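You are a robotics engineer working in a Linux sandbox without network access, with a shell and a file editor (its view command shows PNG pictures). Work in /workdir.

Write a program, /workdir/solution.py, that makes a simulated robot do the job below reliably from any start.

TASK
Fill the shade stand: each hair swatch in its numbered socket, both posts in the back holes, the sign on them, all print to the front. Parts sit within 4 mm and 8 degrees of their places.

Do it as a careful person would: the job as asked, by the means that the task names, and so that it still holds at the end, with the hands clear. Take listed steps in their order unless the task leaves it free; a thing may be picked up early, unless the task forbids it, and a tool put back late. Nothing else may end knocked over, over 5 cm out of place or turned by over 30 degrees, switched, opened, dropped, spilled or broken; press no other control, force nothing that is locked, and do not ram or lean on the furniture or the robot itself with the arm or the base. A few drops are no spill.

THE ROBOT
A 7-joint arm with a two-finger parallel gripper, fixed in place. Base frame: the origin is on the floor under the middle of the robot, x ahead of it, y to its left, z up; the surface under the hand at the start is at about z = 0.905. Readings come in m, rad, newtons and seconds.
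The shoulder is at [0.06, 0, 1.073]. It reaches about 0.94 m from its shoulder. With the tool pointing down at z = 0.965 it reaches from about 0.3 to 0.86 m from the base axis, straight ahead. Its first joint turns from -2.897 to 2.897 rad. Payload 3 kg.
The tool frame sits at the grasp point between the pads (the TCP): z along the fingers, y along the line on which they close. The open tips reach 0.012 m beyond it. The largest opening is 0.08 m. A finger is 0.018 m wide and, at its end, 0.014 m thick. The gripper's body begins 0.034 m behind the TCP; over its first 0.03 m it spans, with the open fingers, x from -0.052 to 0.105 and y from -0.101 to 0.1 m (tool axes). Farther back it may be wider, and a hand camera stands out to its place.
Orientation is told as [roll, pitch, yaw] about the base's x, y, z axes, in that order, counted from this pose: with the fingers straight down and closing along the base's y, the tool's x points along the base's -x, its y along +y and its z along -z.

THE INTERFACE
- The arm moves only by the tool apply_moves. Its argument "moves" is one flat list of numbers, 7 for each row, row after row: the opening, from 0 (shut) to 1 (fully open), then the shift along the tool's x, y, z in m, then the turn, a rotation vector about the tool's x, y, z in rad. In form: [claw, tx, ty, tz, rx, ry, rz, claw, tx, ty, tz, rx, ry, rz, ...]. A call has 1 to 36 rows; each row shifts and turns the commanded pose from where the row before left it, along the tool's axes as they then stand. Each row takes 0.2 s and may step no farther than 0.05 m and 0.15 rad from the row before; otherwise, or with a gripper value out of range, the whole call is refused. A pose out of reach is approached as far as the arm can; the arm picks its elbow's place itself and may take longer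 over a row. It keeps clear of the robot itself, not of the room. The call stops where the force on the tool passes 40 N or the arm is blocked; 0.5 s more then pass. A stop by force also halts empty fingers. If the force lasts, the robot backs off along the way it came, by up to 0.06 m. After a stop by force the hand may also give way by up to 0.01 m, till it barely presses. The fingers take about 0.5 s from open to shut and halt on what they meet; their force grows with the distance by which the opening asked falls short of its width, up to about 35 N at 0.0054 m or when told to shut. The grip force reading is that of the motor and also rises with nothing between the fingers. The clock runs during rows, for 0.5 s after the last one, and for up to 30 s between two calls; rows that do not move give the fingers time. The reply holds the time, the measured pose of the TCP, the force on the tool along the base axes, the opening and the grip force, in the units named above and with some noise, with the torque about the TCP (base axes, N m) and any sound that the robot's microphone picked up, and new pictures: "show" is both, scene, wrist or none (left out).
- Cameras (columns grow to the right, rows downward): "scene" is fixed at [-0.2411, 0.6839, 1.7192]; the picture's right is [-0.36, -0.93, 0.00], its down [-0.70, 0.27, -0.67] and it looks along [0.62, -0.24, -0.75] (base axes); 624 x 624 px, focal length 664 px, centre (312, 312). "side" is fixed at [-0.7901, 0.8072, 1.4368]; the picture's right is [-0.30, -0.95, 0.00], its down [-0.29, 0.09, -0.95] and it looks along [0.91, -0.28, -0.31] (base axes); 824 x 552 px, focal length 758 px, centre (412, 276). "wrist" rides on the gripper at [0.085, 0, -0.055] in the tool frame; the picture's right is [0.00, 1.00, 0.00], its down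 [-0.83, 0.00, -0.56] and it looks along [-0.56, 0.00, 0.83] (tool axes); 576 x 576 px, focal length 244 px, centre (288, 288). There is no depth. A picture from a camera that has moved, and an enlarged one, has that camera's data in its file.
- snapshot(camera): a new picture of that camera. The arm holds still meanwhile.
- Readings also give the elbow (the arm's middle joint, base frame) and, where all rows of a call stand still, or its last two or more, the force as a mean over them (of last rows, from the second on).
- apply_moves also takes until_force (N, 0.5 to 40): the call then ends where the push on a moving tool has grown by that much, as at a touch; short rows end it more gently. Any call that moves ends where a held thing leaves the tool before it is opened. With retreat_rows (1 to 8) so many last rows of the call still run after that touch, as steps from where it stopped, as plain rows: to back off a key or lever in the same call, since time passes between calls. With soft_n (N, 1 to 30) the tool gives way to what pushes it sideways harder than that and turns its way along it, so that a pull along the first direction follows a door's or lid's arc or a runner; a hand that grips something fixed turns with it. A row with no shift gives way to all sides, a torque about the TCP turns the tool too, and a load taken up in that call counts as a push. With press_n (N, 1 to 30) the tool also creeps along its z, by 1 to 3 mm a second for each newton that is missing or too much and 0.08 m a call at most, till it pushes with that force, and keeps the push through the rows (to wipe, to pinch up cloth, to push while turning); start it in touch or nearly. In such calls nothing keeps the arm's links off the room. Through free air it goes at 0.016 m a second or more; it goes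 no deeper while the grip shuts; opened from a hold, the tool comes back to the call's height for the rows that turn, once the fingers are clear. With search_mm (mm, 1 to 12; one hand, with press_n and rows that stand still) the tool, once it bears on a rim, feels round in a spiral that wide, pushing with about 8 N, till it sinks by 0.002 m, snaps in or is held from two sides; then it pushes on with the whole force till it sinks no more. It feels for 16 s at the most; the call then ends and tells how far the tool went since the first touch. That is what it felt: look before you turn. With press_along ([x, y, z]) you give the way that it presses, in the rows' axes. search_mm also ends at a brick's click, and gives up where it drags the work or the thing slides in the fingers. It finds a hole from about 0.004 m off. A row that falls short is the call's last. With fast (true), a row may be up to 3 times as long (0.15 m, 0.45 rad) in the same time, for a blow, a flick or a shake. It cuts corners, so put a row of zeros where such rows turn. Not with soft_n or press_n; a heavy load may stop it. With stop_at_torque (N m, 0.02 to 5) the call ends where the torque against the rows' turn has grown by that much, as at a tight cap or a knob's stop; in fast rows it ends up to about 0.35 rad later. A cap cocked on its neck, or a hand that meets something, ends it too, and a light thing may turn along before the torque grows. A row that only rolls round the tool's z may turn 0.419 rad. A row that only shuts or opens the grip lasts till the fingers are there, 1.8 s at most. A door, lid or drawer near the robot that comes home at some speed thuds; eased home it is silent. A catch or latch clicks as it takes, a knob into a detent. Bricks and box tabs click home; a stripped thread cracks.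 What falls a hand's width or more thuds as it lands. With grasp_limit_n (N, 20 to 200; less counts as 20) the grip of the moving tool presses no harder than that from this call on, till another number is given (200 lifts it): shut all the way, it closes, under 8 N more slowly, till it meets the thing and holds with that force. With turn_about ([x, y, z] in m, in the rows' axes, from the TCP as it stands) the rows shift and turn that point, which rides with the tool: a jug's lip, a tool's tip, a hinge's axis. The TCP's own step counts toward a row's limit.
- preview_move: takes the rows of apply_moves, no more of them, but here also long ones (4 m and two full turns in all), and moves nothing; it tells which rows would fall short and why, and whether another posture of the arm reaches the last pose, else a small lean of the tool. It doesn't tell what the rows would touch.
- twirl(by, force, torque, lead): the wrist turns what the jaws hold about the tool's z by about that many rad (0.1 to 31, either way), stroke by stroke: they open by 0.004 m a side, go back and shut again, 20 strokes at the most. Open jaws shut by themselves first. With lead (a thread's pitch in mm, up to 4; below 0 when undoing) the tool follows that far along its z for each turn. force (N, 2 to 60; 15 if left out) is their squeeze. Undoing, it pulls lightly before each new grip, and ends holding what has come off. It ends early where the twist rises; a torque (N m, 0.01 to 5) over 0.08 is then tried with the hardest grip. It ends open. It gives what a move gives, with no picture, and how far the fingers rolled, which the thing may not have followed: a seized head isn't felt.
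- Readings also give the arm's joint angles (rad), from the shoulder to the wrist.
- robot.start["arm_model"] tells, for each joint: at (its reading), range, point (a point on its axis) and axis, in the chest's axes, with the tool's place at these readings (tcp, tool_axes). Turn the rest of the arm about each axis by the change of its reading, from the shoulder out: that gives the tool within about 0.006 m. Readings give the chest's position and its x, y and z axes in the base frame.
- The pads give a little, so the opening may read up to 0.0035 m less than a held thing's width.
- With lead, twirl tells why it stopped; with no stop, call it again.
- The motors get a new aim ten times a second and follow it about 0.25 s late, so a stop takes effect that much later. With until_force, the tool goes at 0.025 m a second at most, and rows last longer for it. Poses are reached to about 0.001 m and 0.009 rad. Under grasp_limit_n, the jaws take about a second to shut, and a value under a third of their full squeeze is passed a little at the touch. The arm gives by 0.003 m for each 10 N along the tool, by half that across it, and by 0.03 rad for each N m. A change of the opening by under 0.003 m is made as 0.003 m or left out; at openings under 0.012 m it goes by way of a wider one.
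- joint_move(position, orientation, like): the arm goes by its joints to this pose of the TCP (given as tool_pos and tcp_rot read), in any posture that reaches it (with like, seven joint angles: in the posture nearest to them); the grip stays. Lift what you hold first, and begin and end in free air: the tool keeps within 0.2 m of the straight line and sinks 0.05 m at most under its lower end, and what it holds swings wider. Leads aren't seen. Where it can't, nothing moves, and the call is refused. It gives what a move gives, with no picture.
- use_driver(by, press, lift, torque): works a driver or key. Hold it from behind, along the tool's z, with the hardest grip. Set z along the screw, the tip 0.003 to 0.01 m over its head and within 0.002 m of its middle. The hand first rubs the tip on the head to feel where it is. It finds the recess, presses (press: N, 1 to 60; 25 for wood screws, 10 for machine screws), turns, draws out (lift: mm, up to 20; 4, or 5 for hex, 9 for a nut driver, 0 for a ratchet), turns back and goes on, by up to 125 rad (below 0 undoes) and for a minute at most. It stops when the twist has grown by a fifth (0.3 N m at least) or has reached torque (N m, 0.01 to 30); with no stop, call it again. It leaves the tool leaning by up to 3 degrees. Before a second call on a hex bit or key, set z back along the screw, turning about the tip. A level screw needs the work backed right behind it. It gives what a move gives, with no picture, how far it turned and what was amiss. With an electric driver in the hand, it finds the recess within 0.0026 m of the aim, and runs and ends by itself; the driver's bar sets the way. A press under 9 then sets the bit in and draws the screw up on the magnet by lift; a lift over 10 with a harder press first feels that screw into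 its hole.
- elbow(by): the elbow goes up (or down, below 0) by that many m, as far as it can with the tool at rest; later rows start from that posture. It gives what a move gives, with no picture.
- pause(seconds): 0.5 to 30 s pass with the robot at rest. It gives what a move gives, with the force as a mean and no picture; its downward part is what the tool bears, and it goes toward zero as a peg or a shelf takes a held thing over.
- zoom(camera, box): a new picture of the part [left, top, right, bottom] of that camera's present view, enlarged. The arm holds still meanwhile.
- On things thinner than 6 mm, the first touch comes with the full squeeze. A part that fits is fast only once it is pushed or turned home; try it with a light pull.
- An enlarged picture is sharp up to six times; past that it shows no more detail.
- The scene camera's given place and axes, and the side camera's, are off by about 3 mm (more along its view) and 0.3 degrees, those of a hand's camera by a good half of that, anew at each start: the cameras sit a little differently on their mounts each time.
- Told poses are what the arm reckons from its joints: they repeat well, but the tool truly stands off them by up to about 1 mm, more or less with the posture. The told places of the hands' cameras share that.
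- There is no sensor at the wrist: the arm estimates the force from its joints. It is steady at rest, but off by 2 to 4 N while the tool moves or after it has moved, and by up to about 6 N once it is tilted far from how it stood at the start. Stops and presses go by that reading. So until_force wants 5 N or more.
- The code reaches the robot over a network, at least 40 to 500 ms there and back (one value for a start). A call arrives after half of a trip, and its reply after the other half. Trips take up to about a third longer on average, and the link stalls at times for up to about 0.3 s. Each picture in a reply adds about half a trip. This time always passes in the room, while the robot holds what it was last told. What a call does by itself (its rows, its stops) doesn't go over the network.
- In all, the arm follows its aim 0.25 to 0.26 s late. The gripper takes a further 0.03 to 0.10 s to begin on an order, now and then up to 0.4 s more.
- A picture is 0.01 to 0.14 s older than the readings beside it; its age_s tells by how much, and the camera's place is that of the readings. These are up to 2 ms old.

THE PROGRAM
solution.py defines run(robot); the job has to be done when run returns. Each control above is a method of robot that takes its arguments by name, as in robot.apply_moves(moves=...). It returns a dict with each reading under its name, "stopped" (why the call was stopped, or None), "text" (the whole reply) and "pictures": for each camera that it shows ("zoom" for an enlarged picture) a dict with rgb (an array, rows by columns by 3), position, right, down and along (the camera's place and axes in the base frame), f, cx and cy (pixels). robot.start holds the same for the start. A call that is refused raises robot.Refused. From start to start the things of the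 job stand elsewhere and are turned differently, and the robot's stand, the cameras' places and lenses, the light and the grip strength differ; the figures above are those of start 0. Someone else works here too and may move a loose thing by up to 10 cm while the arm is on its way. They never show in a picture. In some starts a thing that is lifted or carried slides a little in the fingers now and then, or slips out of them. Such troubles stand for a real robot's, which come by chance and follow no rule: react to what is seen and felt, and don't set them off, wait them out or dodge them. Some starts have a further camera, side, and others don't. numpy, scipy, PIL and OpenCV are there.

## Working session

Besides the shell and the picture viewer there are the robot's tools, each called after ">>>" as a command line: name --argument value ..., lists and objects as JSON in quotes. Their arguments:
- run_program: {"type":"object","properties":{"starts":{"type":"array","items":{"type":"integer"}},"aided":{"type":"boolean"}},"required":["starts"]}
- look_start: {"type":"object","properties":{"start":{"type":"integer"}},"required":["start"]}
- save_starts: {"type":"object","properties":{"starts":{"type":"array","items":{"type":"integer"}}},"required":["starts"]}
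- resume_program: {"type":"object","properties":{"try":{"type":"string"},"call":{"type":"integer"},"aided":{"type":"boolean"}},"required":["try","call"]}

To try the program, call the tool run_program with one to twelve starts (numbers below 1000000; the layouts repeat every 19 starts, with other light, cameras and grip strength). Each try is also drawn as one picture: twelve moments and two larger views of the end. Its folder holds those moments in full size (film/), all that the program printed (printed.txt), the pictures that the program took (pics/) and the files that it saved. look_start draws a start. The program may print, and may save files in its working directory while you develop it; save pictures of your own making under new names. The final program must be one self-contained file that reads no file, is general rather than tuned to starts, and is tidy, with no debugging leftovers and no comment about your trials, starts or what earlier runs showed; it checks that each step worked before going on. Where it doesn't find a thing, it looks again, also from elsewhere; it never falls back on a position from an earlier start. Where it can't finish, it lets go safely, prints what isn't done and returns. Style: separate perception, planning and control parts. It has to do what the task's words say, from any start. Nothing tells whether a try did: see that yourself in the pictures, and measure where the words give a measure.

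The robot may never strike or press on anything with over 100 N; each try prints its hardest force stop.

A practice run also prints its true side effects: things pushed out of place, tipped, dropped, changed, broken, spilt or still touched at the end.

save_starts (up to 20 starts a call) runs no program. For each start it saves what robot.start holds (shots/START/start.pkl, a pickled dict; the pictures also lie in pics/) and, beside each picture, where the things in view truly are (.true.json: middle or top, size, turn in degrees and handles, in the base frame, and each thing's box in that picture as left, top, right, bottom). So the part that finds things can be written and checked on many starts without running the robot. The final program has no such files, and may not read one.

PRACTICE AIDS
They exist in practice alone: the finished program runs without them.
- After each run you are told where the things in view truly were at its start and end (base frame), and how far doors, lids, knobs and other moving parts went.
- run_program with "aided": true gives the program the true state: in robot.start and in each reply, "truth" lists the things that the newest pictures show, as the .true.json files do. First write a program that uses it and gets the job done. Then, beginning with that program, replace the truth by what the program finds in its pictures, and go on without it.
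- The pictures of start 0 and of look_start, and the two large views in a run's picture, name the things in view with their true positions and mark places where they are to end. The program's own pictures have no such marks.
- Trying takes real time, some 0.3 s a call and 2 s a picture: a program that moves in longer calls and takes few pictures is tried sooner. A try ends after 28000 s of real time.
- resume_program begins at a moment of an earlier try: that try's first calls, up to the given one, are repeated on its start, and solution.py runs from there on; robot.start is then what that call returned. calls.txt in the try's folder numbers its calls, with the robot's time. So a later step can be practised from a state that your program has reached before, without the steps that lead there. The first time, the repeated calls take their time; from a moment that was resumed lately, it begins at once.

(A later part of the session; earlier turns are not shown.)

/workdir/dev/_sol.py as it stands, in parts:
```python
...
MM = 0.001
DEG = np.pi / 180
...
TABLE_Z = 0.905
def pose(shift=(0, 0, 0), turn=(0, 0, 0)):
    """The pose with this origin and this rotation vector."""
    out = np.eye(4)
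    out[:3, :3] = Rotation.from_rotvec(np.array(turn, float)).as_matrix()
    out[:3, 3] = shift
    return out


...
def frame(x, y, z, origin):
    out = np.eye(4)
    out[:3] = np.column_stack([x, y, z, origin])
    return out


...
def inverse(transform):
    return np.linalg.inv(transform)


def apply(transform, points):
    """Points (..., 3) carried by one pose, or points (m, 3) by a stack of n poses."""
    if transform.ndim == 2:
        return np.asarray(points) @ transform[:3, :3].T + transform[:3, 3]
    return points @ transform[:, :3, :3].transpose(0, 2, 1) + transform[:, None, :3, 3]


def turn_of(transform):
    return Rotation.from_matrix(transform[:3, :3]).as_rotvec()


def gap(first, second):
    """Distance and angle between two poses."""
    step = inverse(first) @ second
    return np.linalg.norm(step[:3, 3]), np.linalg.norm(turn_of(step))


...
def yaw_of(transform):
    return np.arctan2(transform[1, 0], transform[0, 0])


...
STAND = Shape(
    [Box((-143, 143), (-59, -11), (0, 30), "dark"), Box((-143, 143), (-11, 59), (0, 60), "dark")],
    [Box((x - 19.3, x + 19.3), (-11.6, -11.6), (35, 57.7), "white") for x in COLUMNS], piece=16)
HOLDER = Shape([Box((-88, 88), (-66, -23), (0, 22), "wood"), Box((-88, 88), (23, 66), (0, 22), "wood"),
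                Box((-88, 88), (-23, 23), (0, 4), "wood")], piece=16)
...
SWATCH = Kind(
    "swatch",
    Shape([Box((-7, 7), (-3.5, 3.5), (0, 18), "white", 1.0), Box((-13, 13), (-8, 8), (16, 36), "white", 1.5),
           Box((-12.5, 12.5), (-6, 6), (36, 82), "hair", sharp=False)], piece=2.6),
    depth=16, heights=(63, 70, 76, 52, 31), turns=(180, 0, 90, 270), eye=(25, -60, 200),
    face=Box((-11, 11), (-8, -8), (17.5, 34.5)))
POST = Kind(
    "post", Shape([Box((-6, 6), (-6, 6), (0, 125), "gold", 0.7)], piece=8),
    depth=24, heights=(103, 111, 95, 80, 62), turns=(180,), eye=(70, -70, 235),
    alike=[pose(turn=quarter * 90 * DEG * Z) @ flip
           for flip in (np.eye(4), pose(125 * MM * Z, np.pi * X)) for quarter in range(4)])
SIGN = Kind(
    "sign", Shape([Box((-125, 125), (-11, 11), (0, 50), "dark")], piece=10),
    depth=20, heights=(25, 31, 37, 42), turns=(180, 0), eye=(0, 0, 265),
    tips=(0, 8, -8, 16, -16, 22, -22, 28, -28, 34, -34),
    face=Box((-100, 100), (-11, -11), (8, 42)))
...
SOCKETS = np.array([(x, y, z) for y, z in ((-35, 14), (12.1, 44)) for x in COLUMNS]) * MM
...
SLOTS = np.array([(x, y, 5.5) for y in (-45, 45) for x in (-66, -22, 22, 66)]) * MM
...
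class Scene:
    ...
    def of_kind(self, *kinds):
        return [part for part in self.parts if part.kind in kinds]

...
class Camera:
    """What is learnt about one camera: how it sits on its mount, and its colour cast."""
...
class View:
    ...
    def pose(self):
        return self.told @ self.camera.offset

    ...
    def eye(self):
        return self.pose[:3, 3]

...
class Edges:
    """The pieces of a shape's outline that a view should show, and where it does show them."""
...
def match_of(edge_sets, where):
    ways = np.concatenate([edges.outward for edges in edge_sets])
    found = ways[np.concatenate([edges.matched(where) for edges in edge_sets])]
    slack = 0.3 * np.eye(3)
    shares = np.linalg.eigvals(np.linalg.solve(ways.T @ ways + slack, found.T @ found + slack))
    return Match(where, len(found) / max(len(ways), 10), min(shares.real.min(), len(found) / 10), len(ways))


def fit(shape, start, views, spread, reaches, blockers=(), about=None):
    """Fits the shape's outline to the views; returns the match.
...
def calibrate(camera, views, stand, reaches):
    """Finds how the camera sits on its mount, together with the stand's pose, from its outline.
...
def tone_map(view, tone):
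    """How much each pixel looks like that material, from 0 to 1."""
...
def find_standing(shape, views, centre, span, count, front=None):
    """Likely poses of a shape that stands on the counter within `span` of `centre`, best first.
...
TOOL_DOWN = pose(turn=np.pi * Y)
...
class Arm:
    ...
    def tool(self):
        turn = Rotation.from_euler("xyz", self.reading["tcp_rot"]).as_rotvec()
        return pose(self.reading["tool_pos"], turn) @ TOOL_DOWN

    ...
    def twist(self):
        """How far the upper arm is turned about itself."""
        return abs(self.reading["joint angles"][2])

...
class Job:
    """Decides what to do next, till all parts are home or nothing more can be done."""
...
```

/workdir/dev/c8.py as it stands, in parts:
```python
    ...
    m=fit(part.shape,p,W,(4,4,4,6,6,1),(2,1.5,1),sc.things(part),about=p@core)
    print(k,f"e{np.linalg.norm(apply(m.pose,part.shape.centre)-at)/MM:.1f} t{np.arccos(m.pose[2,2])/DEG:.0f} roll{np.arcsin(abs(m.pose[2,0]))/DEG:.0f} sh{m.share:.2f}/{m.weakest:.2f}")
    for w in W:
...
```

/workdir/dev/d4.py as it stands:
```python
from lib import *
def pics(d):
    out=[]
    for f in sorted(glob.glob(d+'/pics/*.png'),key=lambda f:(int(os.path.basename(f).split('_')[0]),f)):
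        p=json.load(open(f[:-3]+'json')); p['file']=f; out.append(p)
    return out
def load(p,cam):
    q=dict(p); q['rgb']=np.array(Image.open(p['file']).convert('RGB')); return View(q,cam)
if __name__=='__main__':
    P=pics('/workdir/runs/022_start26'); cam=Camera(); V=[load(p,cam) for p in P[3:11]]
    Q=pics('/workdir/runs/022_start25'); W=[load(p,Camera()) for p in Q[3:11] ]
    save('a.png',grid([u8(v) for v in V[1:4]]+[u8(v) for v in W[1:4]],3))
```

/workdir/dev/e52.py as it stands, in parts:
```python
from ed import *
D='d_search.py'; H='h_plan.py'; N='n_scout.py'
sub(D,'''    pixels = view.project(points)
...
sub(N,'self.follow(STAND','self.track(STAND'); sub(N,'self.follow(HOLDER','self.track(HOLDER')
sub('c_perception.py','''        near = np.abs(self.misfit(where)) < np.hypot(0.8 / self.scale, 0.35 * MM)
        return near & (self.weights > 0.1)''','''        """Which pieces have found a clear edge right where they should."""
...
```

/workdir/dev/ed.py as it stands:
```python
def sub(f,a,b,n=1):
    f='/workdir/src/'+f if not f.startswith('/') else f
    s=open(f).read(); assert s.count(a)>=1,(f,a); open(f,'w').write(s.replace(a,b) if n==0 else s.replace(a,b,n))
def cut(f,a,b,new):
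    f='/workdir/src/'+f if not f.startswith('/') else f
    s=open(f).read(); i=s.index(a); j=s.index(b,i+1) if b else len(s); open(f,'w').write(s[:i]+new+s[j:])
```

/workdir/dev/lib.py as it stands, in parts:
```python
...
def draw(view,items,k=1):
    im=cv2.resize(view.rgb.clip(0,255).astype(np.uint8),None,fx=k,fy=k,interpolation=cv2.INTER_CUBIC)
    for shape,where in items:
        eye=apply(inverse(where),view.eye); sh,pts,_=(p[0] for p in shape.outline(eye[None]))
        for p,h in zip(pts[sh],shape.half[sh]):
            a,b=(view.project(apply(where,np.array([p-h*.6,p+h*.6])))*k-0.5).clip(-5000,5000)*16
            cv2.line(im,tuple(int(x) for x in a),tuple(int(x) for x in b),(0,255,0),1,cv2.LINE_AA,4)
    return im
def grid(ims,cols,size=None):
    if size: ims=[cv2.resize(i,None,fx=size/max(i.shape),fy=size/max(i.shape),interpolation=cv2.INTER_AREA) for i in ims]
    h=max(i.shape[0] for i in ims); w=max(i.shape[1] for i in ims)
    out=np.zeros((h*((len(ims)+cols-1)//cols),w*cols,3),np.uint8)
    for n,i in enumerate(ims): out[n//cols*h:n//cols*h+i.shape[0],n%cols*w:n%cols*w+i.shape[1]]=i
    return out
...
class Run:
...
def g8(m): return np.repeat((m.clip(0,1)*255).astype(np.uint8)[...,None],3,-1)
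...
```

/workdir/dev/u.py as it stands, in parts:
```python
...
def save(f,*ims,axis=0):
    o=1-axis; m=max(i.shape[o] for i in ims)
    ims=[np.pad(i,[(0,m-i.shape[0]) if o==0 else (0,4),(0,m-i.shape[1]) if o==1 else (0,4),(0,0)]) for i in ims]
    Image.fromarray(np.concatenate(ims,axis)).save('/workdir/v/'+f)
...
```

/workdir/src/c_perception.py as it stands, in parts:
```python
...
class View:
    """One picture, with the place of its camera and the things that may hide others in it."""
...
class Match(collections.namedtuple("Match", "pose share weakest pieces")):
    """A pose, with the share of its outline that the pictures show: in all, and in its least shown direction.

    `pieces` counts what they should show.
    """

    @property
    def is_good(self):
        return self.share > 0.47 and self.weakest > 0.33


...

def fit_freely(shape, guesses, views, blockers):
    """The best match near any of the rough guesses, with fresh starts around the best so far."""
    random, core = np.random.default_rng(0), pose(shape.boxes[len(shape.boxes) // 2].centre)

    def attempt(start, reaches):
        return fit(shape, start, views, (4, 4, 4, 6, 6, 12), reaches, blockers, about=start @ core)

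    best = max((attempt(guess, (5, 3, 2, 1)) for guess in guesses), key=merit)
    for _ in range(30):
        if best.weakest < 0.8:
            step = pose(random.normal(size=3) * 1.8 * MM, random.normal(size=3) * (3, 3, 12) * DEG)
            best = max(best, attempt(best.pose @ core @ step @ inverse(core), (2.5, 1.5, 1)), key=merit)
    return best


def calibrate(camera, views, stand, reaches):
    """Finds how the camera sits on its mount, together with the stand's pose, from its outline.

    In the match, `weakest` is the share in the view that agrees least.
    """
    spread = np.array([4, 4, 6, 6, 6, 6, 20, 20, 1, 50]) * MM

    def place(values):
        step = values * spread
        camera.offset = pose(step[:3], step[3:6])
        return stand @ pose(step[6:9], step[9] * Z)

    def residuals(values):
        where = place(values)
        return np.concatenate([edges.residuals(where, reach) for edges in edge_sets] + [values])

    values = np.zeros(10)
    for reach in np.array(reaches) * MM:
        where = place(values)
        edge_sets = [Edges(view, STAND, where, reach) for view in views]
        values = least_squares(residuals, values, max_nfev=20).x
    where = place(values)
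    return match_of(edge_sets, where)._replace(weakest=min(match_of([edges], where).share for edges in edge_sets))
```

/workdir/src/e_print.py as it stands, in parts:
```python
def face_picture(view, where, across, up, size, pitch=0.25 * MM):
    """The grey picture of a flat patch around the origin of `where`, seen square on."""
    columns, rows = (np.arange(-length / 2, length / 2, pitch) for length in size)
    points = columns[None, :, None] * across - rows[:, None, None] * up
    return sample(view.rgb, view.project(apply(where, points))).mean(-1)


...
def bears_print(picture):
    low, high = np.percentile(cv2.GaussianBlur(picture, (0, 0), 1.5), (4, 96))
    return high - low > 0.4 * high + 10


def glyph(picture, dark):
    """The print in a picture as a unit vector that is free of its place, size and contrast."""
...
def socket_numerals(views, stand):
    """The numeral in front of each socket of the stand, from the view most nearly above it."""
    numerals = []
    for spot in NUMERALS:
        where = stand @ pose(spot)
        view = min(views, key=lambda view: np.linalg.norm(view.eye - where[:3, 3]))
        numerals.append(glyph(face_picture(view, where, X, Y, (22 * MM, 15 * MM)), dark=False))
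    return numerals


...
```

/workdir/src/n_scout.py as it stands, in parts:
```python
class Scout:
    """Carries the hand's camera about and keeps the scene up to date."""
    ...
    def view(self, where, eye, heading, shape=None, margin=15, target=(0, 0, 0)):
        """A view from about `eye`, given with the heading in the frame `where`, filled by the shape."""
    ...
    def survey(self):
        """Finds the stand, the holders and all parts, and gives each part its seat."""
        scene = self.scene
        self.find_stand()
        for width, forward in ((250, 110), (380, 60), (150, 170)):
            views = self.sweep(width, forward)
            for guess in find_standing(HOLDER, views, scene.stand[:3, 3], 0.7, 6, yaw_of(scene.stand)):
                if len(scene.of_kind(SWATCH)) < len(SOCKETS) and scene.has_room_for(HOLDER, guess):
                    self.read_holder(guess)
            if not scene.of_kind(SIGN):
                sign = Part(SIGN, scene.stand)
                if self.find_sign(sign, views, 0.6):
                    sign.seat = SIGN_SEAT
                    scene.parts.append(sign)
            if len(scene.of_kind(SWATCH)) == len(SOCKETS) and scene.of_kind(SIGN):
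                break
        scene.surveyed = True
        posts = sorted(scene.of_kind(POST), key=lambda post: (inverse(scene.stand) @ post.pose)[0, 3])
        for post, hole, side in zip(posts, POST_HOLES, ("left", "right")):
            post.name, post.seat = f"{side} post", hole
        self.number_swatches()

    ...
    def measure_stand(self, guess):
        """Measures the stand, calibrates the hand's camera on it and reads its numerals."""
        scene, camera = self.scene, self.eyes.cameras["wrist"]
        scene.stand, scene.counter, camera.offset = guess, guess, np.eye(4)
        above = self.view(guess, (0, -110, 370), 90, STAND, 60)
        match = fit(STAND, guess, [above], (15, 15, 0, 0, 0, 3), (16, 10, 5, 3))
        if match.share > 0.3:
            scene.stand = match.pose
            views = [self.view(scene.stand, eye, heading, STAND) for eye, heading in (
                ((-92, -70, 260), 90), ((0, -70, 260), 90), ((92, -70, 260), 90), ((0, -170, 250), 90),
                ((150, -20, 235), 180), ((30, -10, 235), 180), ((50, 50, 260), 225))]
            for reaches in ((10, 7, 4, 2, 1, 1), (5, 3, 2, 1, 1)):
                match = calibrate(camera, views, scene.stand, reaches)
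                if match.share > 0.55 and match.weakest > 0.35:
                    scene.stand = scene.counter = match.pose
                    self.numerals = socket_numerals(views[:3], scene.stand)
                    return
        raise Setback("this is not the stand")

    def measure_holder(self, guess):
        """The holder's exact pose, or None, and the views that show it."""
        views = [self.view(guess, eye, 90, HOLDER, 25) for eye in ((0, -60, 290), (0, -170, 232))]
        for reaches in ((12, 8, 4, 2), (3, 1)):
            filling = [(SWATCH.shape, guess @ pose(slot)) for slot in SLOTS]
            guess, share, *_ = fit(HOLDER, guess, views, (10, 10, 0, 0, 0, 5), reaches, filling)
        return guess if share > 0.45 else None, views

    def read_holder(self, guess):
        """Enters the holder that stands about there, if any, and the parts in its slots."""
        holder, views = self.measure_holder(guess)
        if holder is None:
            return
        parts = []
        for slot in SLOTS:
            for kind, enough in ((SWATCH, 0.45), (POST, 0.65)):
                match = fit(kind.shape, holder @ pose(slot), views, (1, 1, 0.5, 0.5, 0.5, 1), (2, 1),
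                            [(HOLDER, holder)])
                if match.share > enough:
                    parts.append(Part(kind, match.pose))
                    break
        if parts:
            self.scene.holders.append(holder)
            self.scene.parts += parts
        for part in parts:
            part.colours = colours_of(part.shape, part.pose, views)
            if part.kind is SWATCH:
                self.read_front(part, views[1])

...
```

View /workdir/v/a.png

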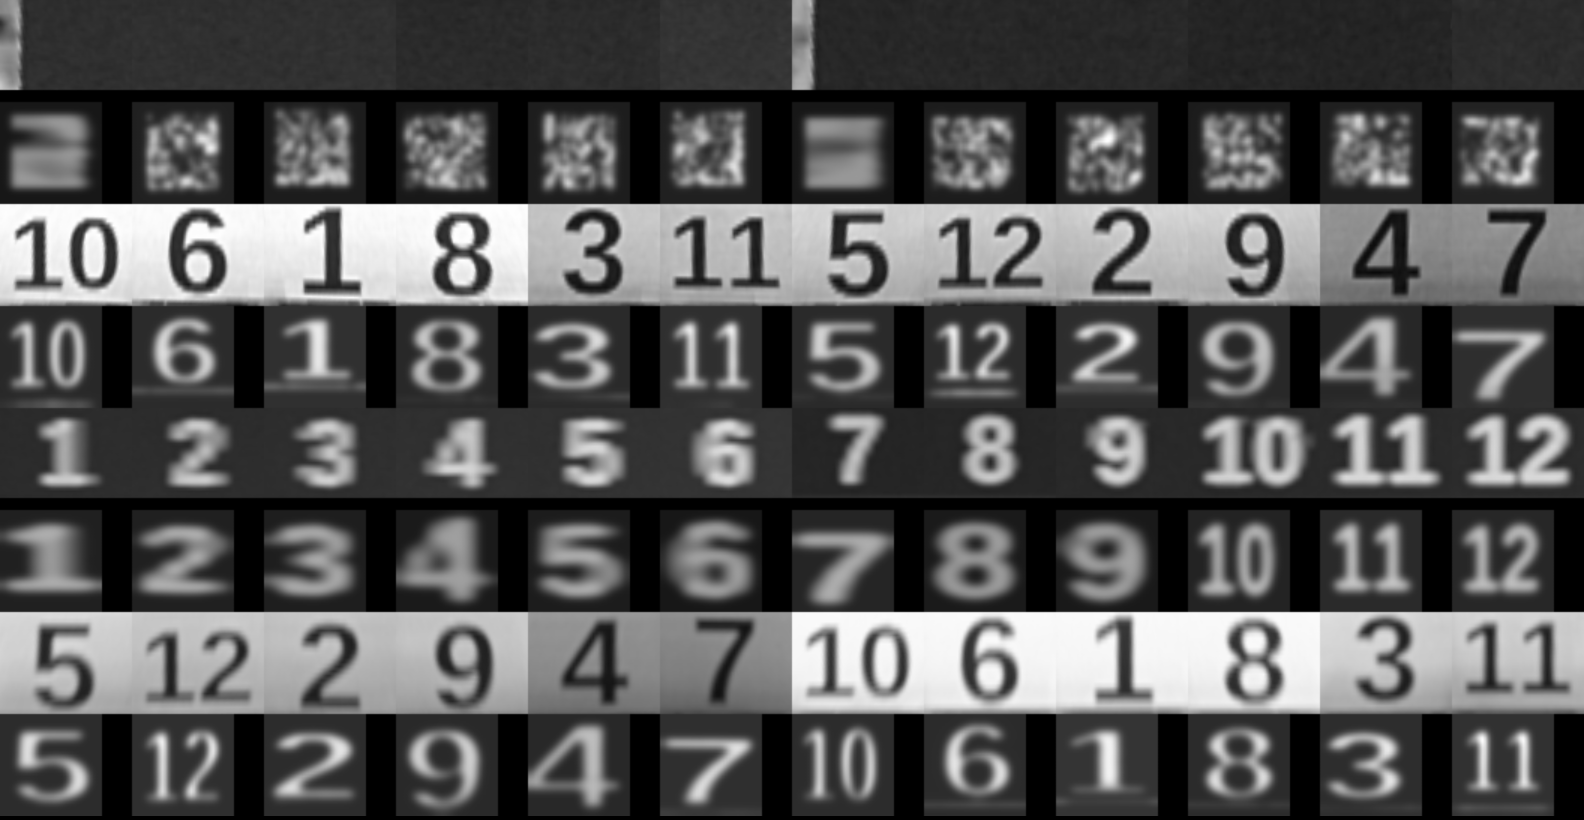

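```bash
cd /workdir/dev; cat > d7.py <<'EOF'
from d4 import *
d='/workdir/runs/022_start26'; P=pics(d); cam=Camera(); true=pose((0.4798,0.4092,TABLE_Z),-45*DEG*Z)
rel=lambda w:((inverse(true)@w)[:3,3]/MM).round(1).tolist()+[round(yaw_of(inverse(true)@w)/DEG,1)]
sc=load(P[0],Camera()); w0=load(P[2],cam); V=[load(p,cam) for p in P[3:12]]
gs=find_standing(STAND,[sc,w0],TABLE_Z*Z,0.9,2); print('first guesses',[rel(g) for g in gs])
print('eyes in true frame',[(apply(inverse(true),v.eye)/MM).round().tolist() for v in V])
m=fit(STAND,gs[0],[V[0]],(15,15,0,0,0,3),(16,10,5,3)); print('above',rel(m.pose),m[1:])
c=calibrate(cam,V[1:8],m.pose,(10,7,4,2,1,1)); print('calib',rel(c.pose),c[1:],cam.offset[:3,3]/MM,turn_of(cam.offset)/DEG)
print(match_of([Edges(v,STAND,c.pose,1*MM) for v in V[1:8]],c.pose)[1:])
ims=[draw(sc,[(STAND,gs[0])]),draw(V[0],[(STAND,m.pose)]),draw(V[2],[(STAND,c.pose)]),g8(tone_map(sc,'dark')),g8(tone_map(w0,'dark')),g8(tone_map(V[0],'dark'))]
cam.offset=np.eye(4); print('refind above',[rel(g) for g in find_standing(STAND,[V[0]],gs[0][:3,3],0.08,3,yaw_of(gs[0]))])
c=calibrate(cam,V[1:8],true,(10,7,4,2,1,1)); print('calib from true',rel(c.pose),c[1:],cam.offset[:3,3]/MM,turn_of(cam.offset)/DEG)
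print(match_of([Edges(v,STAND,c.pose,1*MM) for v in V[1:8]],c.pose)[1:])
save('a.png',grid(ims,3,560))
EOF
python d7.py
```

```text
first guesses [[17.9, 1.7, 0.0, np.float64(0.4)], [76.5, -0.6, 0.0, np.float64(-2.3)]]
eyes in true frame [[18.0, -108.0, 370.0], [-75.0, -71.0, 260.0], [17.0, -71.0, 259.0], [108.0, -71.0, 260.0], [16.0, -170.0, 250.0], [165.0, -20.0, 235.0], [46.0, -11.0, 235.0], [66.0, 48.0, 260.0], [-237.0, -107.0, 369.0]]
above [16.5, -0.9, 0.0, np.float64(-0.1)] (0.43902439024390244, np.float64(0.14635514284353923), 82)
calib [17.0, 0.3, -0.1, np.float64(-0.0)] (0.5496828752642706, 0.4125, 473) [ 0.752  1.211 -1.942] [-0.006  0.052 -0.   ]
(0.547568710359408, np.float64(0.11314367211445492), 473)
refind above [[3.3, 3.0, 0.0, np.float64(-0.0)], [-27.6, 1.9, 0.0, np.float64(0.7)], [28.7, 1.6, 0.0, np.float64(-1.0)]]
calib from true [-0.3, 0.4, -0.1, np.float64(-0.0)] (0.8125, 0.6538461538461539, 464) [ 0.744  1.205 -1.815] [-0.021  0.016 -0.014]
(0.8125, np.float64(0.7439537366572144), 464)
```

View /workdir/v/a.png

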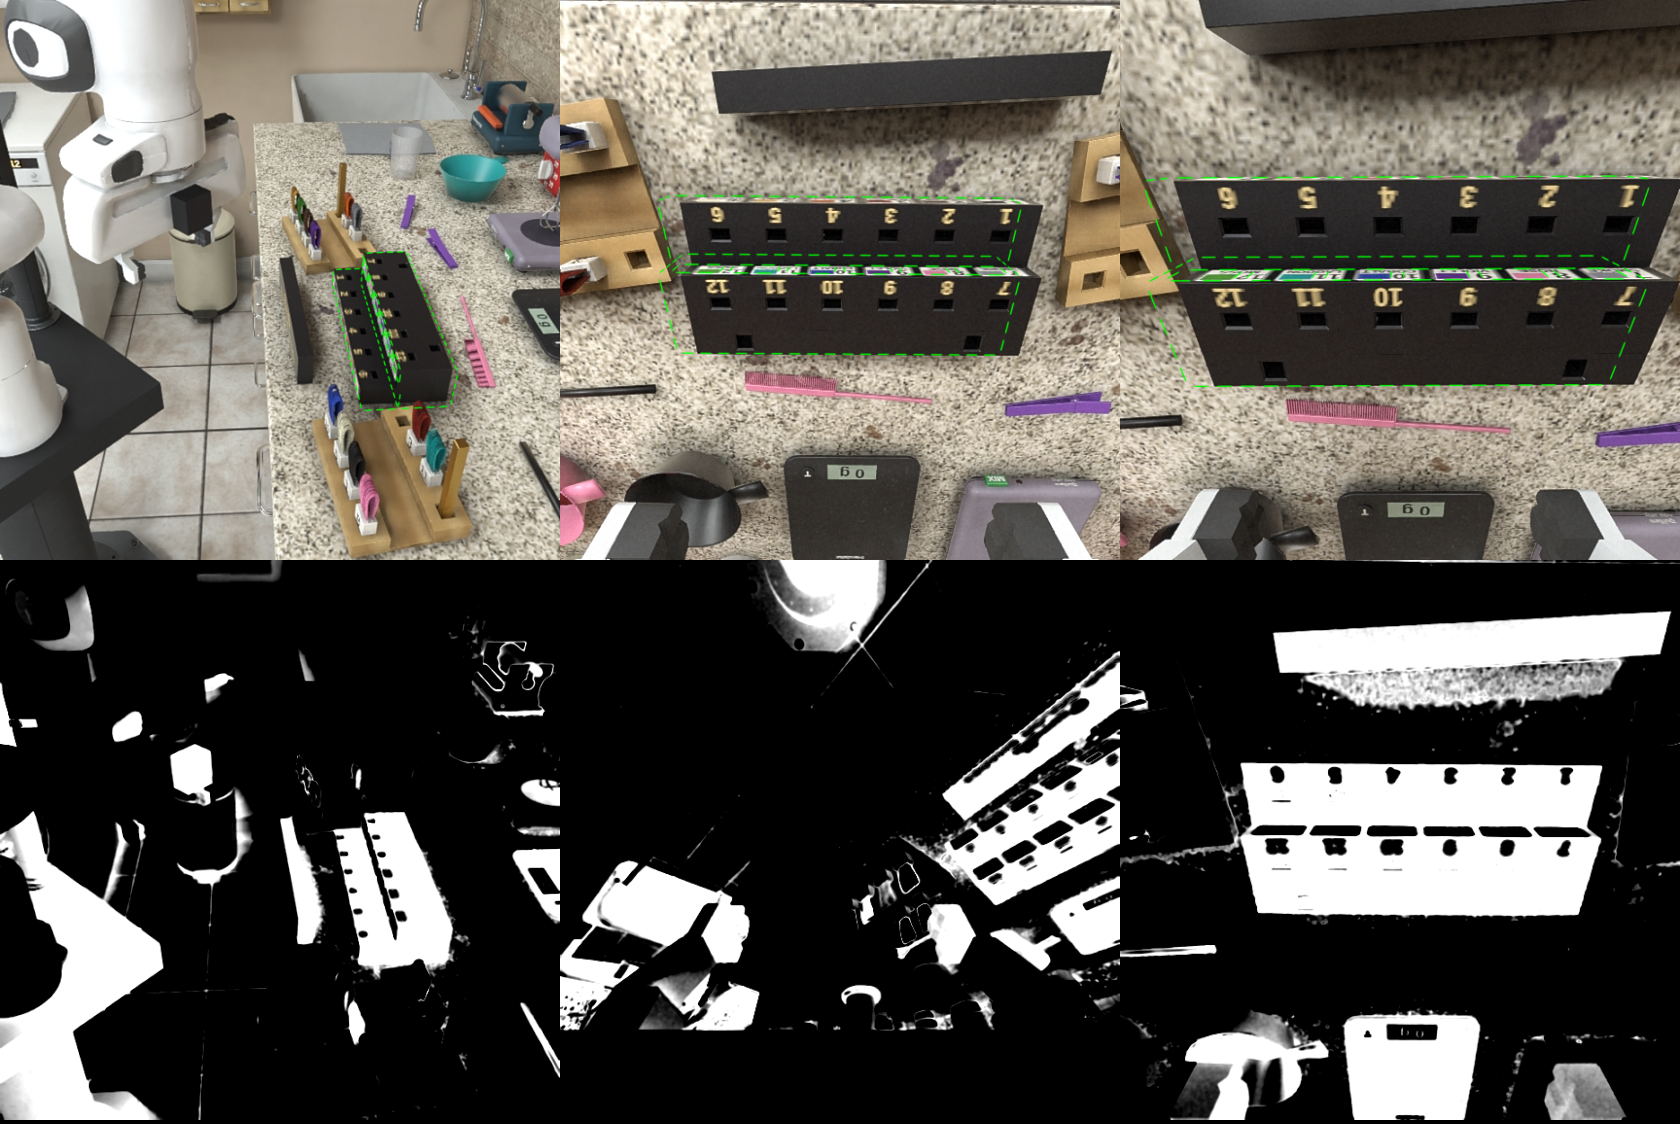

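```bash
cd /workdir/dev; cat > e53.py <<'EOF'
from ed import *
C='c_perception.py'; N='n_scout.py'; E='e_print.py'
sub(C,'''def fit_freely(''','''def fit_standing(shape, guess, views, load=()):
    """The best match of a shape that stands on the counter near the guess; `load` rides on it, in its frame."""
    def attempt(start, doubt):
        riders = [(other, start @ where) for other, where in load]
        return fit(shape, start, views, (doubt, doubt, 0, 0, 0, doubt / 2), (1 + doubt, 1 + doubt / 2, 2, 1), riders)

    shifts = [(x, 0, 0) for x in range(-36, 37, 12)] + [(0, -14, 0), (0, 14, 0)]
    best = max((attempt(guess @ pose(np.array(shift) * MM), 10) for shift in shifts), key=merit)
    return attempt(best.pose, 2)


def fit_freely(''')
sub(C,'''    In the match, `weakest` is the share in the view that agrees least.''','''    In the match, `weakest` is also no more than the share in the view that agrees least.''')
sub(C,'''    return match_of(edge_sets, where)._replace(weakest=min(match_of([edges], where).share for edges in edge_sets))
''','''    match = match_of(edge_sets, where)
    return match._replace(weakest=min(match.weakest, *(match_of([edges], where).share for edges in edge_sets)))
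''')
sub(N,'''        match = fit(STAND, guess, [above], (15, 15, 0, 0, 0, 3), (16, 10, 5, 3))
''','''        match = fit_standing(STAND, guess, [above])
''')
sub(N,'''                if match.share > 0.55 and match.weakest > 0.35:
                    scene.stand = scene.counter = match.pose
                    self.numerals = socket_numerals(views[:3], scene.stand)
                    return
''','''                self.numerals = socket_numerals(views[:3], match.pose)
                if match.is_good and len(self.numerals) == len(SOCKETS):
                    scene.stand = scene.counter = match.pose
                    return
''')
cut(N,'''    def measure_holder(''','''        parts = []''','''    def read_holder(self, guess):
        """Enters the holder that stands about there, if any, and the parts in its slots."""
        views = [self.view(guess, eye, 90, HOLDER, 25) for eye in ((0, -60, 290), (0, -170, 232))]
        match = fit_standing(HOLDER, guess, views, [(SWATCH.shape, pose(slot)) for slot in SLOTS])
        if not match.is_good:
            return
        holder = match.pose
''')
sub(N,'''        holder = match.pose
        parts = []''','''        holder, parts = match.pose, []''')
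sub(E,'''    """The numeral in front of each socket of the stand, from the view most nearly above it."""
    numerals = []''','''    """The numerals that show in front of the stand's sockets, each from the view most nearly above it."""
    pictures = []''')
sub(E,'''        numerals.append(glyph(face_picture(view, where, X, Y, (22 * MM, 15 * MM)), dark=False))
    return numerals''','''        pictures.append(face_picture(view, where, X, Y, (22 * MM, 15 * MM)))
    return [glyph(picture, dark=False) for picture in pictures if bears_print(picture)]''')
EOF
python e53.py; cat > rp.py <<'EOF'
"""replay the survey on a run's saved pictures"""
from d4 import *
class Replay:
    class Refused(Exception): pass
    def __init__(s,d,mount):
        P=pics(d); first=[p for p in P if os.path.basename(p['file']).startswith('000')]; s.P=P[len(first):]; s.n=0
        pictures={os.path.basename(p['file'])[4:-4]:s.pic(p) for p in first}
        s.T=View(pictures['wrist'],Camera()).told@inverse(mount); s.start=dict(s.read(),pictures=pictures)
    def pic(s,p): return dict(p,rgb=np.array(Image.open(p['file']).convert('RGB')))
    def read(s): return {'tool_pos':s.T[:3,3].copy(),'tcp_rot':Rotation.from_matrix((s.T@inverse(TOOL_DOWN))[:3,:3]).as_euler('xyz'),'width':0.08,'stopped':None,'joint angles':[0]*7}
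    def preview_move(s,**k): return {}
    def apply_moves(s,moves,**k):
        for r in np.reshape(moves,(-1,7)): s.T=s.T@pose(r[1:4],r[4:7])
        return s.read()
    def zoom(s,**k): s.n+=1; p=s.pic(s.P[s.n-1]); return {'pictures':{'zoom':p,'wrist':p}}
    snapshot=zoom
MOUNT=Run('020_start0').mount
NOTES=[]
def wrap(name,show):
    old=getattr(S,name)
    def new(*a,**k):
        o=old(*a,**k); NOTES.append((name,sys._getframe(1).f_code.co_name,show(a,o))); return o
    setattr(S,name,new)
nm={id(SWATCH.shape):'swatch',id(POST.shape):'post',id(SIGN.shape):'sign',id(HOLDER):'holder',id(STAND):'stand'}
wrap('fit',lambda a,o:(nm[id(a[0])],o)); wrap('fit_standing',lambda a,o:(nm[id(a[0])],o,a[1])); wrap('calibrate',lambda a,o:o)
wrap('face_picture',lambda a,o:o)
def survey(d):
    NOTES.clear(); r=Replay(d,MOUNT); job=Job(r); err=None
    try: job.scout.survey()
    except Exception as e: err=repr(e)
    return job,r,err
if __name__=='__main__':
    out={}
    for d in sorted(sum((glob.glob('/workdir/runs/'+a) for a in sys.argv[2:]),[])):
        job,r,err=survey(d); sc=job.scene; N=list(NOTES); f=lambda m:f'{m.share:.2f}/{m.weakest:.2f}'
        fs=[f"{n[2][0][0]}{f(n[2][1])}({gap(n[2][1].pose,n[2][2])[0]/MM:.0f})" for n in N if n[0]=='fit_standing']
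        sl=[n[2] for n in N if n[:2]==('fit','read_holder')]
        def split(k,th):
            v=[m for kk,m in sl if kk==k]; yes=[m for m in v if m.share>th]; no=[m.share for m in v if m.share<=th]
            return f"{k} {len(yes)} min {min([m.share for m in yes],default=0):.2f}/{min([m.weakest for m in yes],default=0):.2f} no {max(no,default=0):.2f}"
        sw=sc.of_kind(SWATCH); order=''
        if sw and job.scout.numerals:
            Lk=np.array([np.mean(p.prints,0) for p in sw])@np.array(job.scout.numerals).T
            if len(sw)==12: order=f"like {np.diag(Lk).min():.2f} margin {(np.diag(Lk)-(Lk-9*np.eye(12)).max(1)).min():.2f} "+''.join(str(int((inverse(sc.stand)@p.pose)[0,3]>0)) for p in sw)
        print(os.path.basename(d),err or '',r.n,' '.join(fs),'cal',[f(n[2]) for n in N if n[0]=='calibrate'],split('swatch',.45),split('post',.65),'sign',[f(n[2][1]) for n in N if n[:2]==('fit','match')][-1:],order,flush=True)
        out[os.path.basename(d)]=dict(faces=[n[2] for n in N if n[0]=='face_picture'],order=[(p.name,p.prints) for p in sw])
    pickle.dump(out,open(sys.argv[1],'wb'))
EOF
(python rp.py /tmp/s1.pkl '022_*' '019_*' '020_*' > /tmp/s1.txt 2>&1 &) ; sleep 5; python rp.py /tmp/s2.pkl '014_*' '016_*' '017_*' '018_start0' > /tmp/s2.txt 2>&1; sleep 60; cat /tmp/s1.txt /tmp/s2.txt
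```

```text
019_start19  18 s0.74/0.58(9) h0.82/0.73(2) h0.93/0.88(4) cal ['0.80/0.70'] swatch 12 min 0.88/0.85 no 0.06 post 2 min 0.98/0.97 no 0.35 sign ['0.67/0.61'] like 0.80 margin 0.06 101001010110
019_start20  18 s0.76/0.60(1) h0.66/0.44(1) h0.96/0.94(2) cal ['0.77/0.64'] swatch 12 min 0.90/0.84 no 0.06 post 2 min 0.98/0.97 no 0.31 sign ['0.67/0.61'] like 0.82 margin 0.05 101001010110
020_start0  20 s0.57/0.16(3) h0.60/0.35(1) h0.66/0.47(3) cal ['0.78/0.68'] swatch 12 min 0.70/0.59 no 0.06 post 2 min 0.94/0.93 no 0.20 sign ['0.65/0.59'] like 0.63 margin -0.01 101001010110
020_start11  18 s0.55/0.12(4) h0.67/0.45(2) h0.93/0.89(3) cal ['0.72/0.63'] swatch 12 min 0.73/0.66 no 0.03 post 2 min 0.92/0.92 no 0.22 sign ['0.65/0.59'] like 0.71 margin 0.04 101001010110
020_start6 KeyError('scene') 17 s0.46/0.21(28) s0.71/0.37(28) cal ['0.56/0.13', '0.55/0.11', '0.72/0.00', '0.72/0.00'] swatch 0 min 0.00/0.00 no 0.00 post 0 min 0.00/0.00 no 0.00 sign [] 
022_start21 KeyError('scene') 17 s0.38/0.28(33) s0.72/0.50(3) cal ['0.62/0.24', '0.62/0.24', '0.44/0.00', '0.44/0.00'] swatch 0 min 0.00/0.00 no 0.00 post 0 min 0.00/0.00 no 0.00 sign [] 
022_start22 KeyError('scene') 17 s0.43/0.24(24) s0.64/0.28(29) cal ['0.53/0.15', '0.54/0.15', '0.56/0.20', '0.57/0.20'] swatch 0 min 0.00/0.00 no 0.00 post 0 min 0.00/0.00 no 0.00 sign [] 
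022_start23  18 s0.54/0.17(4) h0.96/0.94(1) h0.91/0.88(4) cal ['0.79/0.64'] swatch 12 min 0.88/0.84 no 0.03 post 2 min 0.98/0.96 no 0.31 sign ['0.67/0.61'] like 0.87 margin 0.06 101001010110
022_start24  18 s0.73/0.55(14) h0.64/0.35(3) h0.96/0.94(2) cal ['0.76/0.62'] swatch 12 min 0.89/0.85 no 0.06 post 2 min 0.98/0.96 no 0.18 sign ['0.65/0.59'] like 0.72 margin 0.05 101001010110
022_start25  18 s0.64/0.47(4) h0.96/0.94(3) h0.68/0.48(2) cal ['0.79/0.68'] swatch 12 min 0.93/0.91 no 0.03 post 2 min 0.98/0.97 no 0.24 sign ['0.65/0.59'] like 0.72 margin 0.05 101001010110
022_start26  18 s0.59/0.24(16) h0.67/0.48(1) h0.69/0.45(2) cal ['0.81/0.65'] swatch 12 min 0.84/0.80 no 0.03 post 2 min 0.98/0.96 no 0.33 sign ['0.67/0.61'] like 0.72 margin 0.07 101001010110
022_start27  18 s0.56/0.14(5) h0.94/0.88(4) h0.91/0.81(3) cal ['0.81/0.67'] swatch 12 min 0.88/0.76 no 0.07 post 2 min 0.98/0.96 no 0.28 sign ['0.65/0.59'] like 0.79 margin 0.03 101001010110
022_start28  18 s0.61/0.23(2) h0.91/0.81(2) h0.63/0.46(2) cal ['0.80/0.67'] swatch 12 min 0.82/0.79 no 0.07 post 2 min 0.96/0.94 no 0.22 sign ['0.67/0.61'] like 0.81 margin 0.03 101001010110
022_start29  33 s0.76/0.59(5) h0.65/0.44(2) h0.93/0.75(22) cal ['0.78/0.67'] swatch 12 min 0.86/0.75 no 0.03 post 2 min 0.94/0.90 no 0.22 sign ['0.42/0.07'] like 0.73 margin 0.04 101001010110
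022_start30  18 s0.73/0.56(6) h0.72/0.46(2) h0.96/0.94(3) cal ['0.79/0.67'] swatch 12 min 0.88/0.76 no 0.03 post 2 min 0.94/0.93 no 0.35 sign ['0.65/0.59'] like 0.73 margin 0.06 101001010110
014_start1  18 s0.61/0.26(4) h0.91/0.80(2) h0.64/0.43(1) cal ['0.76/0.63'] swatch 12 min 0.79/0.73 no 0.06 post 2 min 0.94/0.94 no 0.35 sign ['0.65/0.59'] like 0.77 margin 0.04 101001010110
014_start11  18 s0.56/0.13(4) h0.74/0.55(3) h0.71/0.45(3) cal ['0.74/0.65'] swatch 12 min 0.75/0.66 no 0.03 post 2 min 0.98/0.97 no 0.22 sign ['0.65/0.59'] like 0.75 margin 0.06 101001010110
014_start13  56 s0.56/0.13(5) h0.00/0.00(36) h0.00/0.00(36) h0.80/0.69(4) h0.00/0.00(36) h0.85/0.17(16) h0.50/0.12(11) h0.00/0.00(36) h0.00/0.00(36) h0.10/0.10(16) h0.10/0.10(45) h0.30/0.13(15) h0.00/0.00(36) h0.65/0.38(29) cal ['0.79/0.66'] swatch 4 min 0.90/0.89 no 0.08 post 0 min 0.00/0.00 no 0.34 sign ['0.60/0.53'] 
014_start16  55 s0.55/0.13(10) h0.00/0.00(36) h0.00/0.00(36) h0.55/0.24(33) h0.30/0.30(7) h0.60/0.24(1) h0.00/0.00(36) h0.00/0.00(36) h0.00/0.00(36) h0.00/0.00(36) h0.00/0.00(36) h0.00/0.00(36) h0.18/0.13(36) h0.88/0.85(5) cal ['0.83/0.70'] swatch 3 min 0.49/0.07 no 0.17 post 1 min 0.86/0.67 no 0.46 sign ['0.50/0.41'] 
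014_start2  18 s0.57/0.15(11) h0.72/0.57(3) h0.91/0.80(1) cal ['0.82/0.71'] swatch 12 min 0.93/0.90 no 0.06 post 2 min 0.98/0.96 no 0.39 sign ['0.70/0.65'] like 0.73 margin 0.06 101001010110
014_start5  18 s0.56/0.15(12) h0.67/0.47(2) h0.69/0.46(2) cal ['0.77/0.65'] swatch 12 min 0.95/0.93 no 0.03 post 2 min 0.96/0.93 no 0.22 sign ['0.65/0.59'] like 0.62 margin 0.02 101001010110
014_start8  44 s0.61/0.24(9) h0.00/0.00(36) h0.00/0.00(36) h1.00/1.00(27) h0.00/0.00(36) cal ['0.80/0.64'] swatch 2 min 0.80/0.80 no 0.00 post 0 min 0.00/0.00 no 0.35 sign ['0.92/0.88'] 
014_start9  18 s0.74/0.59(3) h0.91/0.83(1) h0.91/0.82(1) cal ['0.79/0.57'] swatch 12 min 0.93/0.88 no 0.07 post 2 min 0.92/0.31 no 0.39 sign ['0.67/0.61'] like 0.89 margin 0.05 101001010110
016_start3  58 s0.29/0.20(28) s0.45/0.21(35) h0.96/0.86(1) h0.93/0.64(4) cal ['0.79/0.70'] swatch 12 min 0.93/0.87 no 0.00 post 2 min 0.79/0.78 no 0.29 sign ['0.13/0.12'] like 0.00 margin -0.12 111001001010
016_start7  18 s0.73/0.56(4) h0.76/0.59(2) h0.87/0.80(2) cal ['0.79/0.66'] swatch 12 min 0.93/0.80 no 0.03 post 2 min 1.00/1.00 no 0.29 sign ['0.65/0.59'] like 0.71 margin 0.04 101001010110
017_start10  18 s0.61/0.24(5) h0.87/0.78(2) h0.91/0.80(1) cal ['0.78/0.60'] swatch 12 min 0.93/0.91 no 0.07 post 2 min 0.98/0.98 no 0.29 sign ['0.70/0.65'] like 0.83 margin 0.06 101001010110
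017_start12  18 s0.57/0.18(10) h0.91/0.80(0) h0.74/0.51(2) cal ['0.78/0.66'] swatch 12 min 0.93/0.91 no 0.03 post 2 min 0.98/0.96 no 0.33 sign ['0.72/0.67'] like 0.75 margin 0.04 101001010110
017_start4  18 s0.57/0.11(2) h0.91/0.80(1) h0.96/0.94(4) cal ['0.75/0.59'] swatch 12 min 0.94/0.91 no 0.03 post 2 min 0.96/0.96 no 0.30 sign ['0.67/0.61'] like 0.82 margin 0.04 101001010110
018_start0  18 s0.60/0.23(3) h0.67/0.48(1) h0.64/0.43(4) cal ['0.78/0.68'] swatch 12 min 0.81/0.74 no 0.03 post 2 min 0.96/0.96 no 0.22 sign ['0.63/0.57'] like 0.65 margin 0.01 101001010110
```

```bash
cd /workdir/dev; cat > e54.py <<'EOF'
from ed import *
C='c_perception.py'; N='n_scout.py'
sub(N,'''        match = fit_standing(STAND, guess, [above])
''','''        guess, *_ = find_standing(STAND, [above], guess[:3, 3], 0.06, 1, yaw_of(guess)) or [guess]
        match = fit(STAND, guess, [above], (15, 15, 0, 0, 0, 3), (16, 10, 5, 3))
''')
sub(N,'''            for reaches in ((10, 7, 4, 2, 1, 1), (5, 3, 2, 1, 1)):
                match = calibrate(camera, views, scene.stand, reaches)
''','''            for shift in (0, 12, -12, 24, -24, 36, -36):
                match = calibrate(camera, views, scene.stand @ pose(shift * MM * X))
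''')
sub(C,'def calibrate(camera, views, stand, reaches):','def calibrate(camera, views, stand):')
sub(C,'''    values = np.zeros(10)
    for reach in np.array(reaches) * MM:''','''    values = np.zeros(10)
    for reach in np.array([10, 7, 4, 2, 1, 1]) * MM:''')
sub(N,'''        if not match.is_good:
            return
        holder, parts''','''        if match.share < 0.45:
            return
        holder, parts''')
EOF
python e54.py; python - <<'EOF'
s=open('/workdir/dev/rp.py').read()
s=s.replace("""        sl=[n[2]""","""        fs=[f"above {f(n[2][1])}({gap(n[2][1].pose,sc.stand)[0]/MM:.0f})" for n in N if n[:2]==('fit','measure_stand')]+fs
        sl=[n[2]""")
s=s.replace("order=[(p.name,p.prints) for p in sw])","order=[(p.name,p.prints) for p in sw],clips={p.name:p.crops for p in sw if hasattr(p,'crops')},ok=r.n<=20 and order.endswith('101001010110'))")
s=s.replace("def survey(d):","""_rf=Scout.read_front
def rf(self,part,view=None):
    n=len(NOTES); _rf(self,part,view); part.crops=getattr(part,'crops',[])+[k[2] for k in NOTES[n:] if k[0]=='face_picture']
Scout.read_front=rf
def survey(d):""")
open('/workdir/dev/rp.py','w').write(s)
EOF
(python rp.py /tmp/s1.pkl '022_*' '019_*' '020_*' '018_start0' '016_*' > /tmp/s1.txt 2>&1 &) ; sleep 5; python rp.py /tmp/s2.pkl '014_start[1259]' '014_start11' '017_*' '010_*' '013_*' > /tmp/s2.txt 2>&1; while pgrep -f rp.py >/dev/null; do sleep 3; done; cat /tmp/s1.txt /tmp/s2.txt | sed -e 's/swatch/sw/; s/ 101001010110//' | cut -c1-215
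```

```text
016_start3  18 above 0.31/0.11(3) h0.88/0.79(1) h0.94/0.89(1) cal ['0.80/0.69'] sw 12 min 0.95/0.93 no 0.00 post 2 min 1.00/1.00 no 0.29 sign ['0.67/0.61'] like 0.75 margin 0.05
016_start7  18 above 0.73/0.56(3) h0.76/0.59(2) h0.87/0.80(2) cal ['0.79/0.66'] sw 12 min 0.93/0.80 no 0.03 post 2 min 1.00/1.00 no 0.29 sign ['0.65/0.59'] like 0.71 margin 0.04
018_start0  18 above 0.57/0.22(1) h0.67/0.48(1) h0.64/0.43(4) cal ['0.78/0.68'] sw 12 min 0.81/0.74 no 0.03 post 2 min 0.96/0.96 no 0.22 sign ['0.63/0.57'] like 0.65 margin 0.01
019_start19  18 above 0.76/0.61(1) h0.82/0.73(2) h0.93/0.88(4) cal ['0.80/0.70'] sw 12 min 0.88/0.85 no 0.06 post 2 min 0.98/0.97 no 0.35 sign ['0.67/0.61'] like 0.80 margin 0.06
019_start20  18 above 0.76/0.61(2) h0.66/0.44(1) h0.96/0.94(2) cal ['0.77/0.64'] sw 12 min 0.90/0.84 no 0.06 post 2 min 0.98/0.97 no 0.31 sign ['0.67/0.61'] like 0.82 margin 0.05
020_start0  20 above 0.59/0.23(1) h0.60/0.35(1) h0.66/0.47(3) cal ['0.78/0.68'] sw 12 min 0.70/0.59 no 0.06 post 2 min 0.94/0.93 no 0.20 sign ['0.65/0.59'] like 0.63 margin -0.01
020_start11  18 above 0.56/0.22(2) h0.67/0.45(2) h0.93/0.89(3) cal ['0.72/0.63'] sw 12 min 0.73/0.66 no 0.03 post 2 min 0.92/0.92 no 0.20 sign ['0.65/0.59'] like 0.71 margin 0.04
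020_start6  18 above 0.49/0.14(3) h0.81/0.74(2) h0.91/0.80(3) cal ['0.79/0.66'] sw 12 min 0.95/0.93 no 0.03 post 2 min 0.96/0.96 no 0.31 sign ['0.65/0.59'] like 0.74 margin 0.07
022_start21  18 above 0.38/0.10(2) h0.93/0.88(2) h0.91/0.81(3) cal ['0.83/0.71'] sw 12 min 0.88/0.84 no 0.06 post 2 min 0.94/0.31 no 0.38 sign ['0.70/0.65'] like 0.85 margin 0.06
022_start22  18 above 0.40/0.14(2) h0.72/0.56(2) h0.89/0.78(3) cal ['0.74/0.67'] sw 12 min 0.93/0.91 no 0.00 post 2 min 0.98/0.96 no 0.24 sign ['0.67/0.61'] like 0.73 margin 0.05
022_start23  18 above 0.49/0.17(2) h0.96/0.94(1) h0.91/0.88(4) cal ['0.79/0.64'] sw 12 min 0.88/0.84 no 0.03 post 2 min 0.98/0.96 no 0.31 sign ['0.67/0.61'] like 0.87 margin 0.06
022_start24  18 above 0.73/0.55(3) h0.64/0.35(3) h0.96/0.94(2) cal ['0.76/0.62'] sw 12 min 0.89/0.85 no 0.06 post 2 min 0.98/0.96 no 0.18 sign ['0.65/0.59'] like 0.72 margin 0.05
022_start25  18 above 0.72/0.57(2) h0.96/0.94(3) h0.68/0.48(2) cal ['0.79/0.68'] sw 12 min 0.93/0.91 no 0.03 post 2 min 0.98/0.97 no 0.24 sign ['0.65/0.59'] like 0.72 margin 0.05
022_start26  18 above 0.52/0.22(2) h0.67/0.48(1) h0.69/0.45(2) cal ['0.81/0.65'] sw 12 min 0.84/0.80 no 0.03 post 2 min 0.98/0.96 no 0.35 sign ['0.67/0.61'] like 0.72 margin 0.07
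022_start27  18 above 0.55/0.22(0) h0.94/0.88(4) h0.91/0.81(3) cal ['0.81/0.67'] sw 12 min 0.88/0.76 no 0.07 post 2 min 0.98/0.96 no 0.28 sign ['0.65/0.59'] like 0.79 margin 0.03
022_start28  18 above 0.57/0.30(3) h0.91/0.81(2) h0.63/0.46(2) cal ['0.80/0.67'] sw 12 min 0.82/0.79 no 0.07 post 2 min 0.96/0.94 no 0.22 sign ['0.67/0.61'] like 0.81 margin 0.03
022_start29  33 above 0.76/0.59(2) h0.65/0.44(2) h0.93/0.75(22) cal ['0.78/0.67'] sw 12 min 0.86/0.75 no 0.03 post 2 min 0.94/0.90 no 0.22 sign ['0.42/0.07'] like 0.73 margin 0.04
022_start30  18 above 0.73/0.56(2) h0.72/0.46(2) h0.96/0.94(3) cal ['0.79/0.67'] sw 12 min 0.88/0.76 no 0.03 post 2 min 0.94/0.93 no 0.35 sign ['0.65/0.59'] like 0.73 margin 0.06
010_start0 Setback('no place to look from is in reach') 45 above 0.59/0.23(1) h1.00/1.00(2) h0.35/0.05(47) h0.83/0.56(1) cal ['0.77/0.63'] sw 9 min 0.73/0.45 no 0.19 post 2 min 0.76/0.62 no 0.33 sign ['0.00/0.00'] 
010_start10  58 above 0.74/0.56(2) h1.00/1.00(1) h0.00/0.00(36) h0.00/0.00(36) h0.10/0.10(5) h0.00/0.00(36) h0.00/0.00(36) h0.00/0.00(36) cal ['0.81/0.73'] sw 6 min 0.87/0.86 no 0.00 post 1 min 1.00/1.00 no 0.24 sig
010_start11  68 above 0.60/0.24(3) h1.00/1.00(2) h0.16/0.15(25) h0.77/0.63(30) cal ['0.77/0.67'] sw 9 min 0.60/0.53 no 0.07 post 2 min 0.92/0.90 no 0.21 sign ['0.00/0.00'] 
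010_start12  65 above 0.49/0.21(3) h1.00/1.00(2) h0.19/0.16(22) h0.54/0.15(15) cal ['0.71/0.55'] sw 7 min 0.48/0.16 no 0.28 post 2 min 0.93/0.91 no 0.44 sign ['0.00/0.00'] 
010_start13  58 above 0.55/0.14(1) h0.95/0.84(2) h0.45/0.22(4) cal ['0.71/0.36'] sw 9 min 0.59/0.57 no 0.40 post 1 min 0.95/0.95 no 0.30 sign ['1.00/1.00'] 
010_start2 Setback('no place to look from is in reach') 40 above 0.57/0.23(1) h1.00/1.00(4) h0.36/0.13(10) h0.98/0.89(4) cal ['0.82/0.72'] sw 10 min 0.78/0.51 no 0.28 post 2 min 0.93/0.87 no 0.30 sign ['0.00/0.00'] 
010_start3  45 above 0.34/0.12(4) h1.00/1.00(15) h0.30/0.30(46) h0.50/0.50(17) h0.35/0.19(25) h0.10/0.10(7) h0.00/0.00(36) h0.00/0.00(18) h0.00/0.00(36) h0.00/0.00(36) cal ['0.81/0.70'] sw 1 min 1.00/1.00 no 0.00 po
010_start4  55 above 0.43/0.13(2) h1.00/1.00(1) h0.57/0.28(18) cal ['0.78/0.63'] sw 7 min 0.50/0.50 no 0.42 post 1 min 1.00/1.00 no 0.19 sign ['0.68/0.56'] 
010_start5  49 above 0.49/0.22(2) h1.00/1.00(3) h0.00/0.00(36) h0.00/0.00(36) cal ['0.80/0.68'] sw 6 min 0.91/0.87 no 0.07 post 1 min 0.95/0.95 no 0.43 sign ['0.36/0.27'] 
010_start9  49 above 0.73/0.56(2) h0.95/0.85(1) h0.56/0.42(5) cal ['0.78/0.60'] sw 8 min 0.47/0.22 no 0.30 post 2 min 0.72/0.53 no 0.40 sign ['0.70/0.70'] 
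Traceback (most recent call last):
  File "/workdir/dev/rp.py", line 39, in <module>
    job,r,err=survey(d); sc=job.scene; N=list(NOTES); f=lambda m:f'{m.share:.2f}/{m.weakest:.2f}'
              ~~~~~~^^^
  File "/workdir/dev/rp.py", line 32, in survey
    NOTES.clear(); r=Replay(d,MOUNT); job=Job(r); err=None
                     ~~~~~~^^^^^^^^^
  File "/workdir/dev/rp.py", line 8, in __init__
    s.T=View(pictures['wrist'],Camera()).told@inverse(mount); s.start=dict(s.read(),pictures=pictures)
             ~~~~~~~~^^^^^^^^^
KeyError: 'wrist'
```

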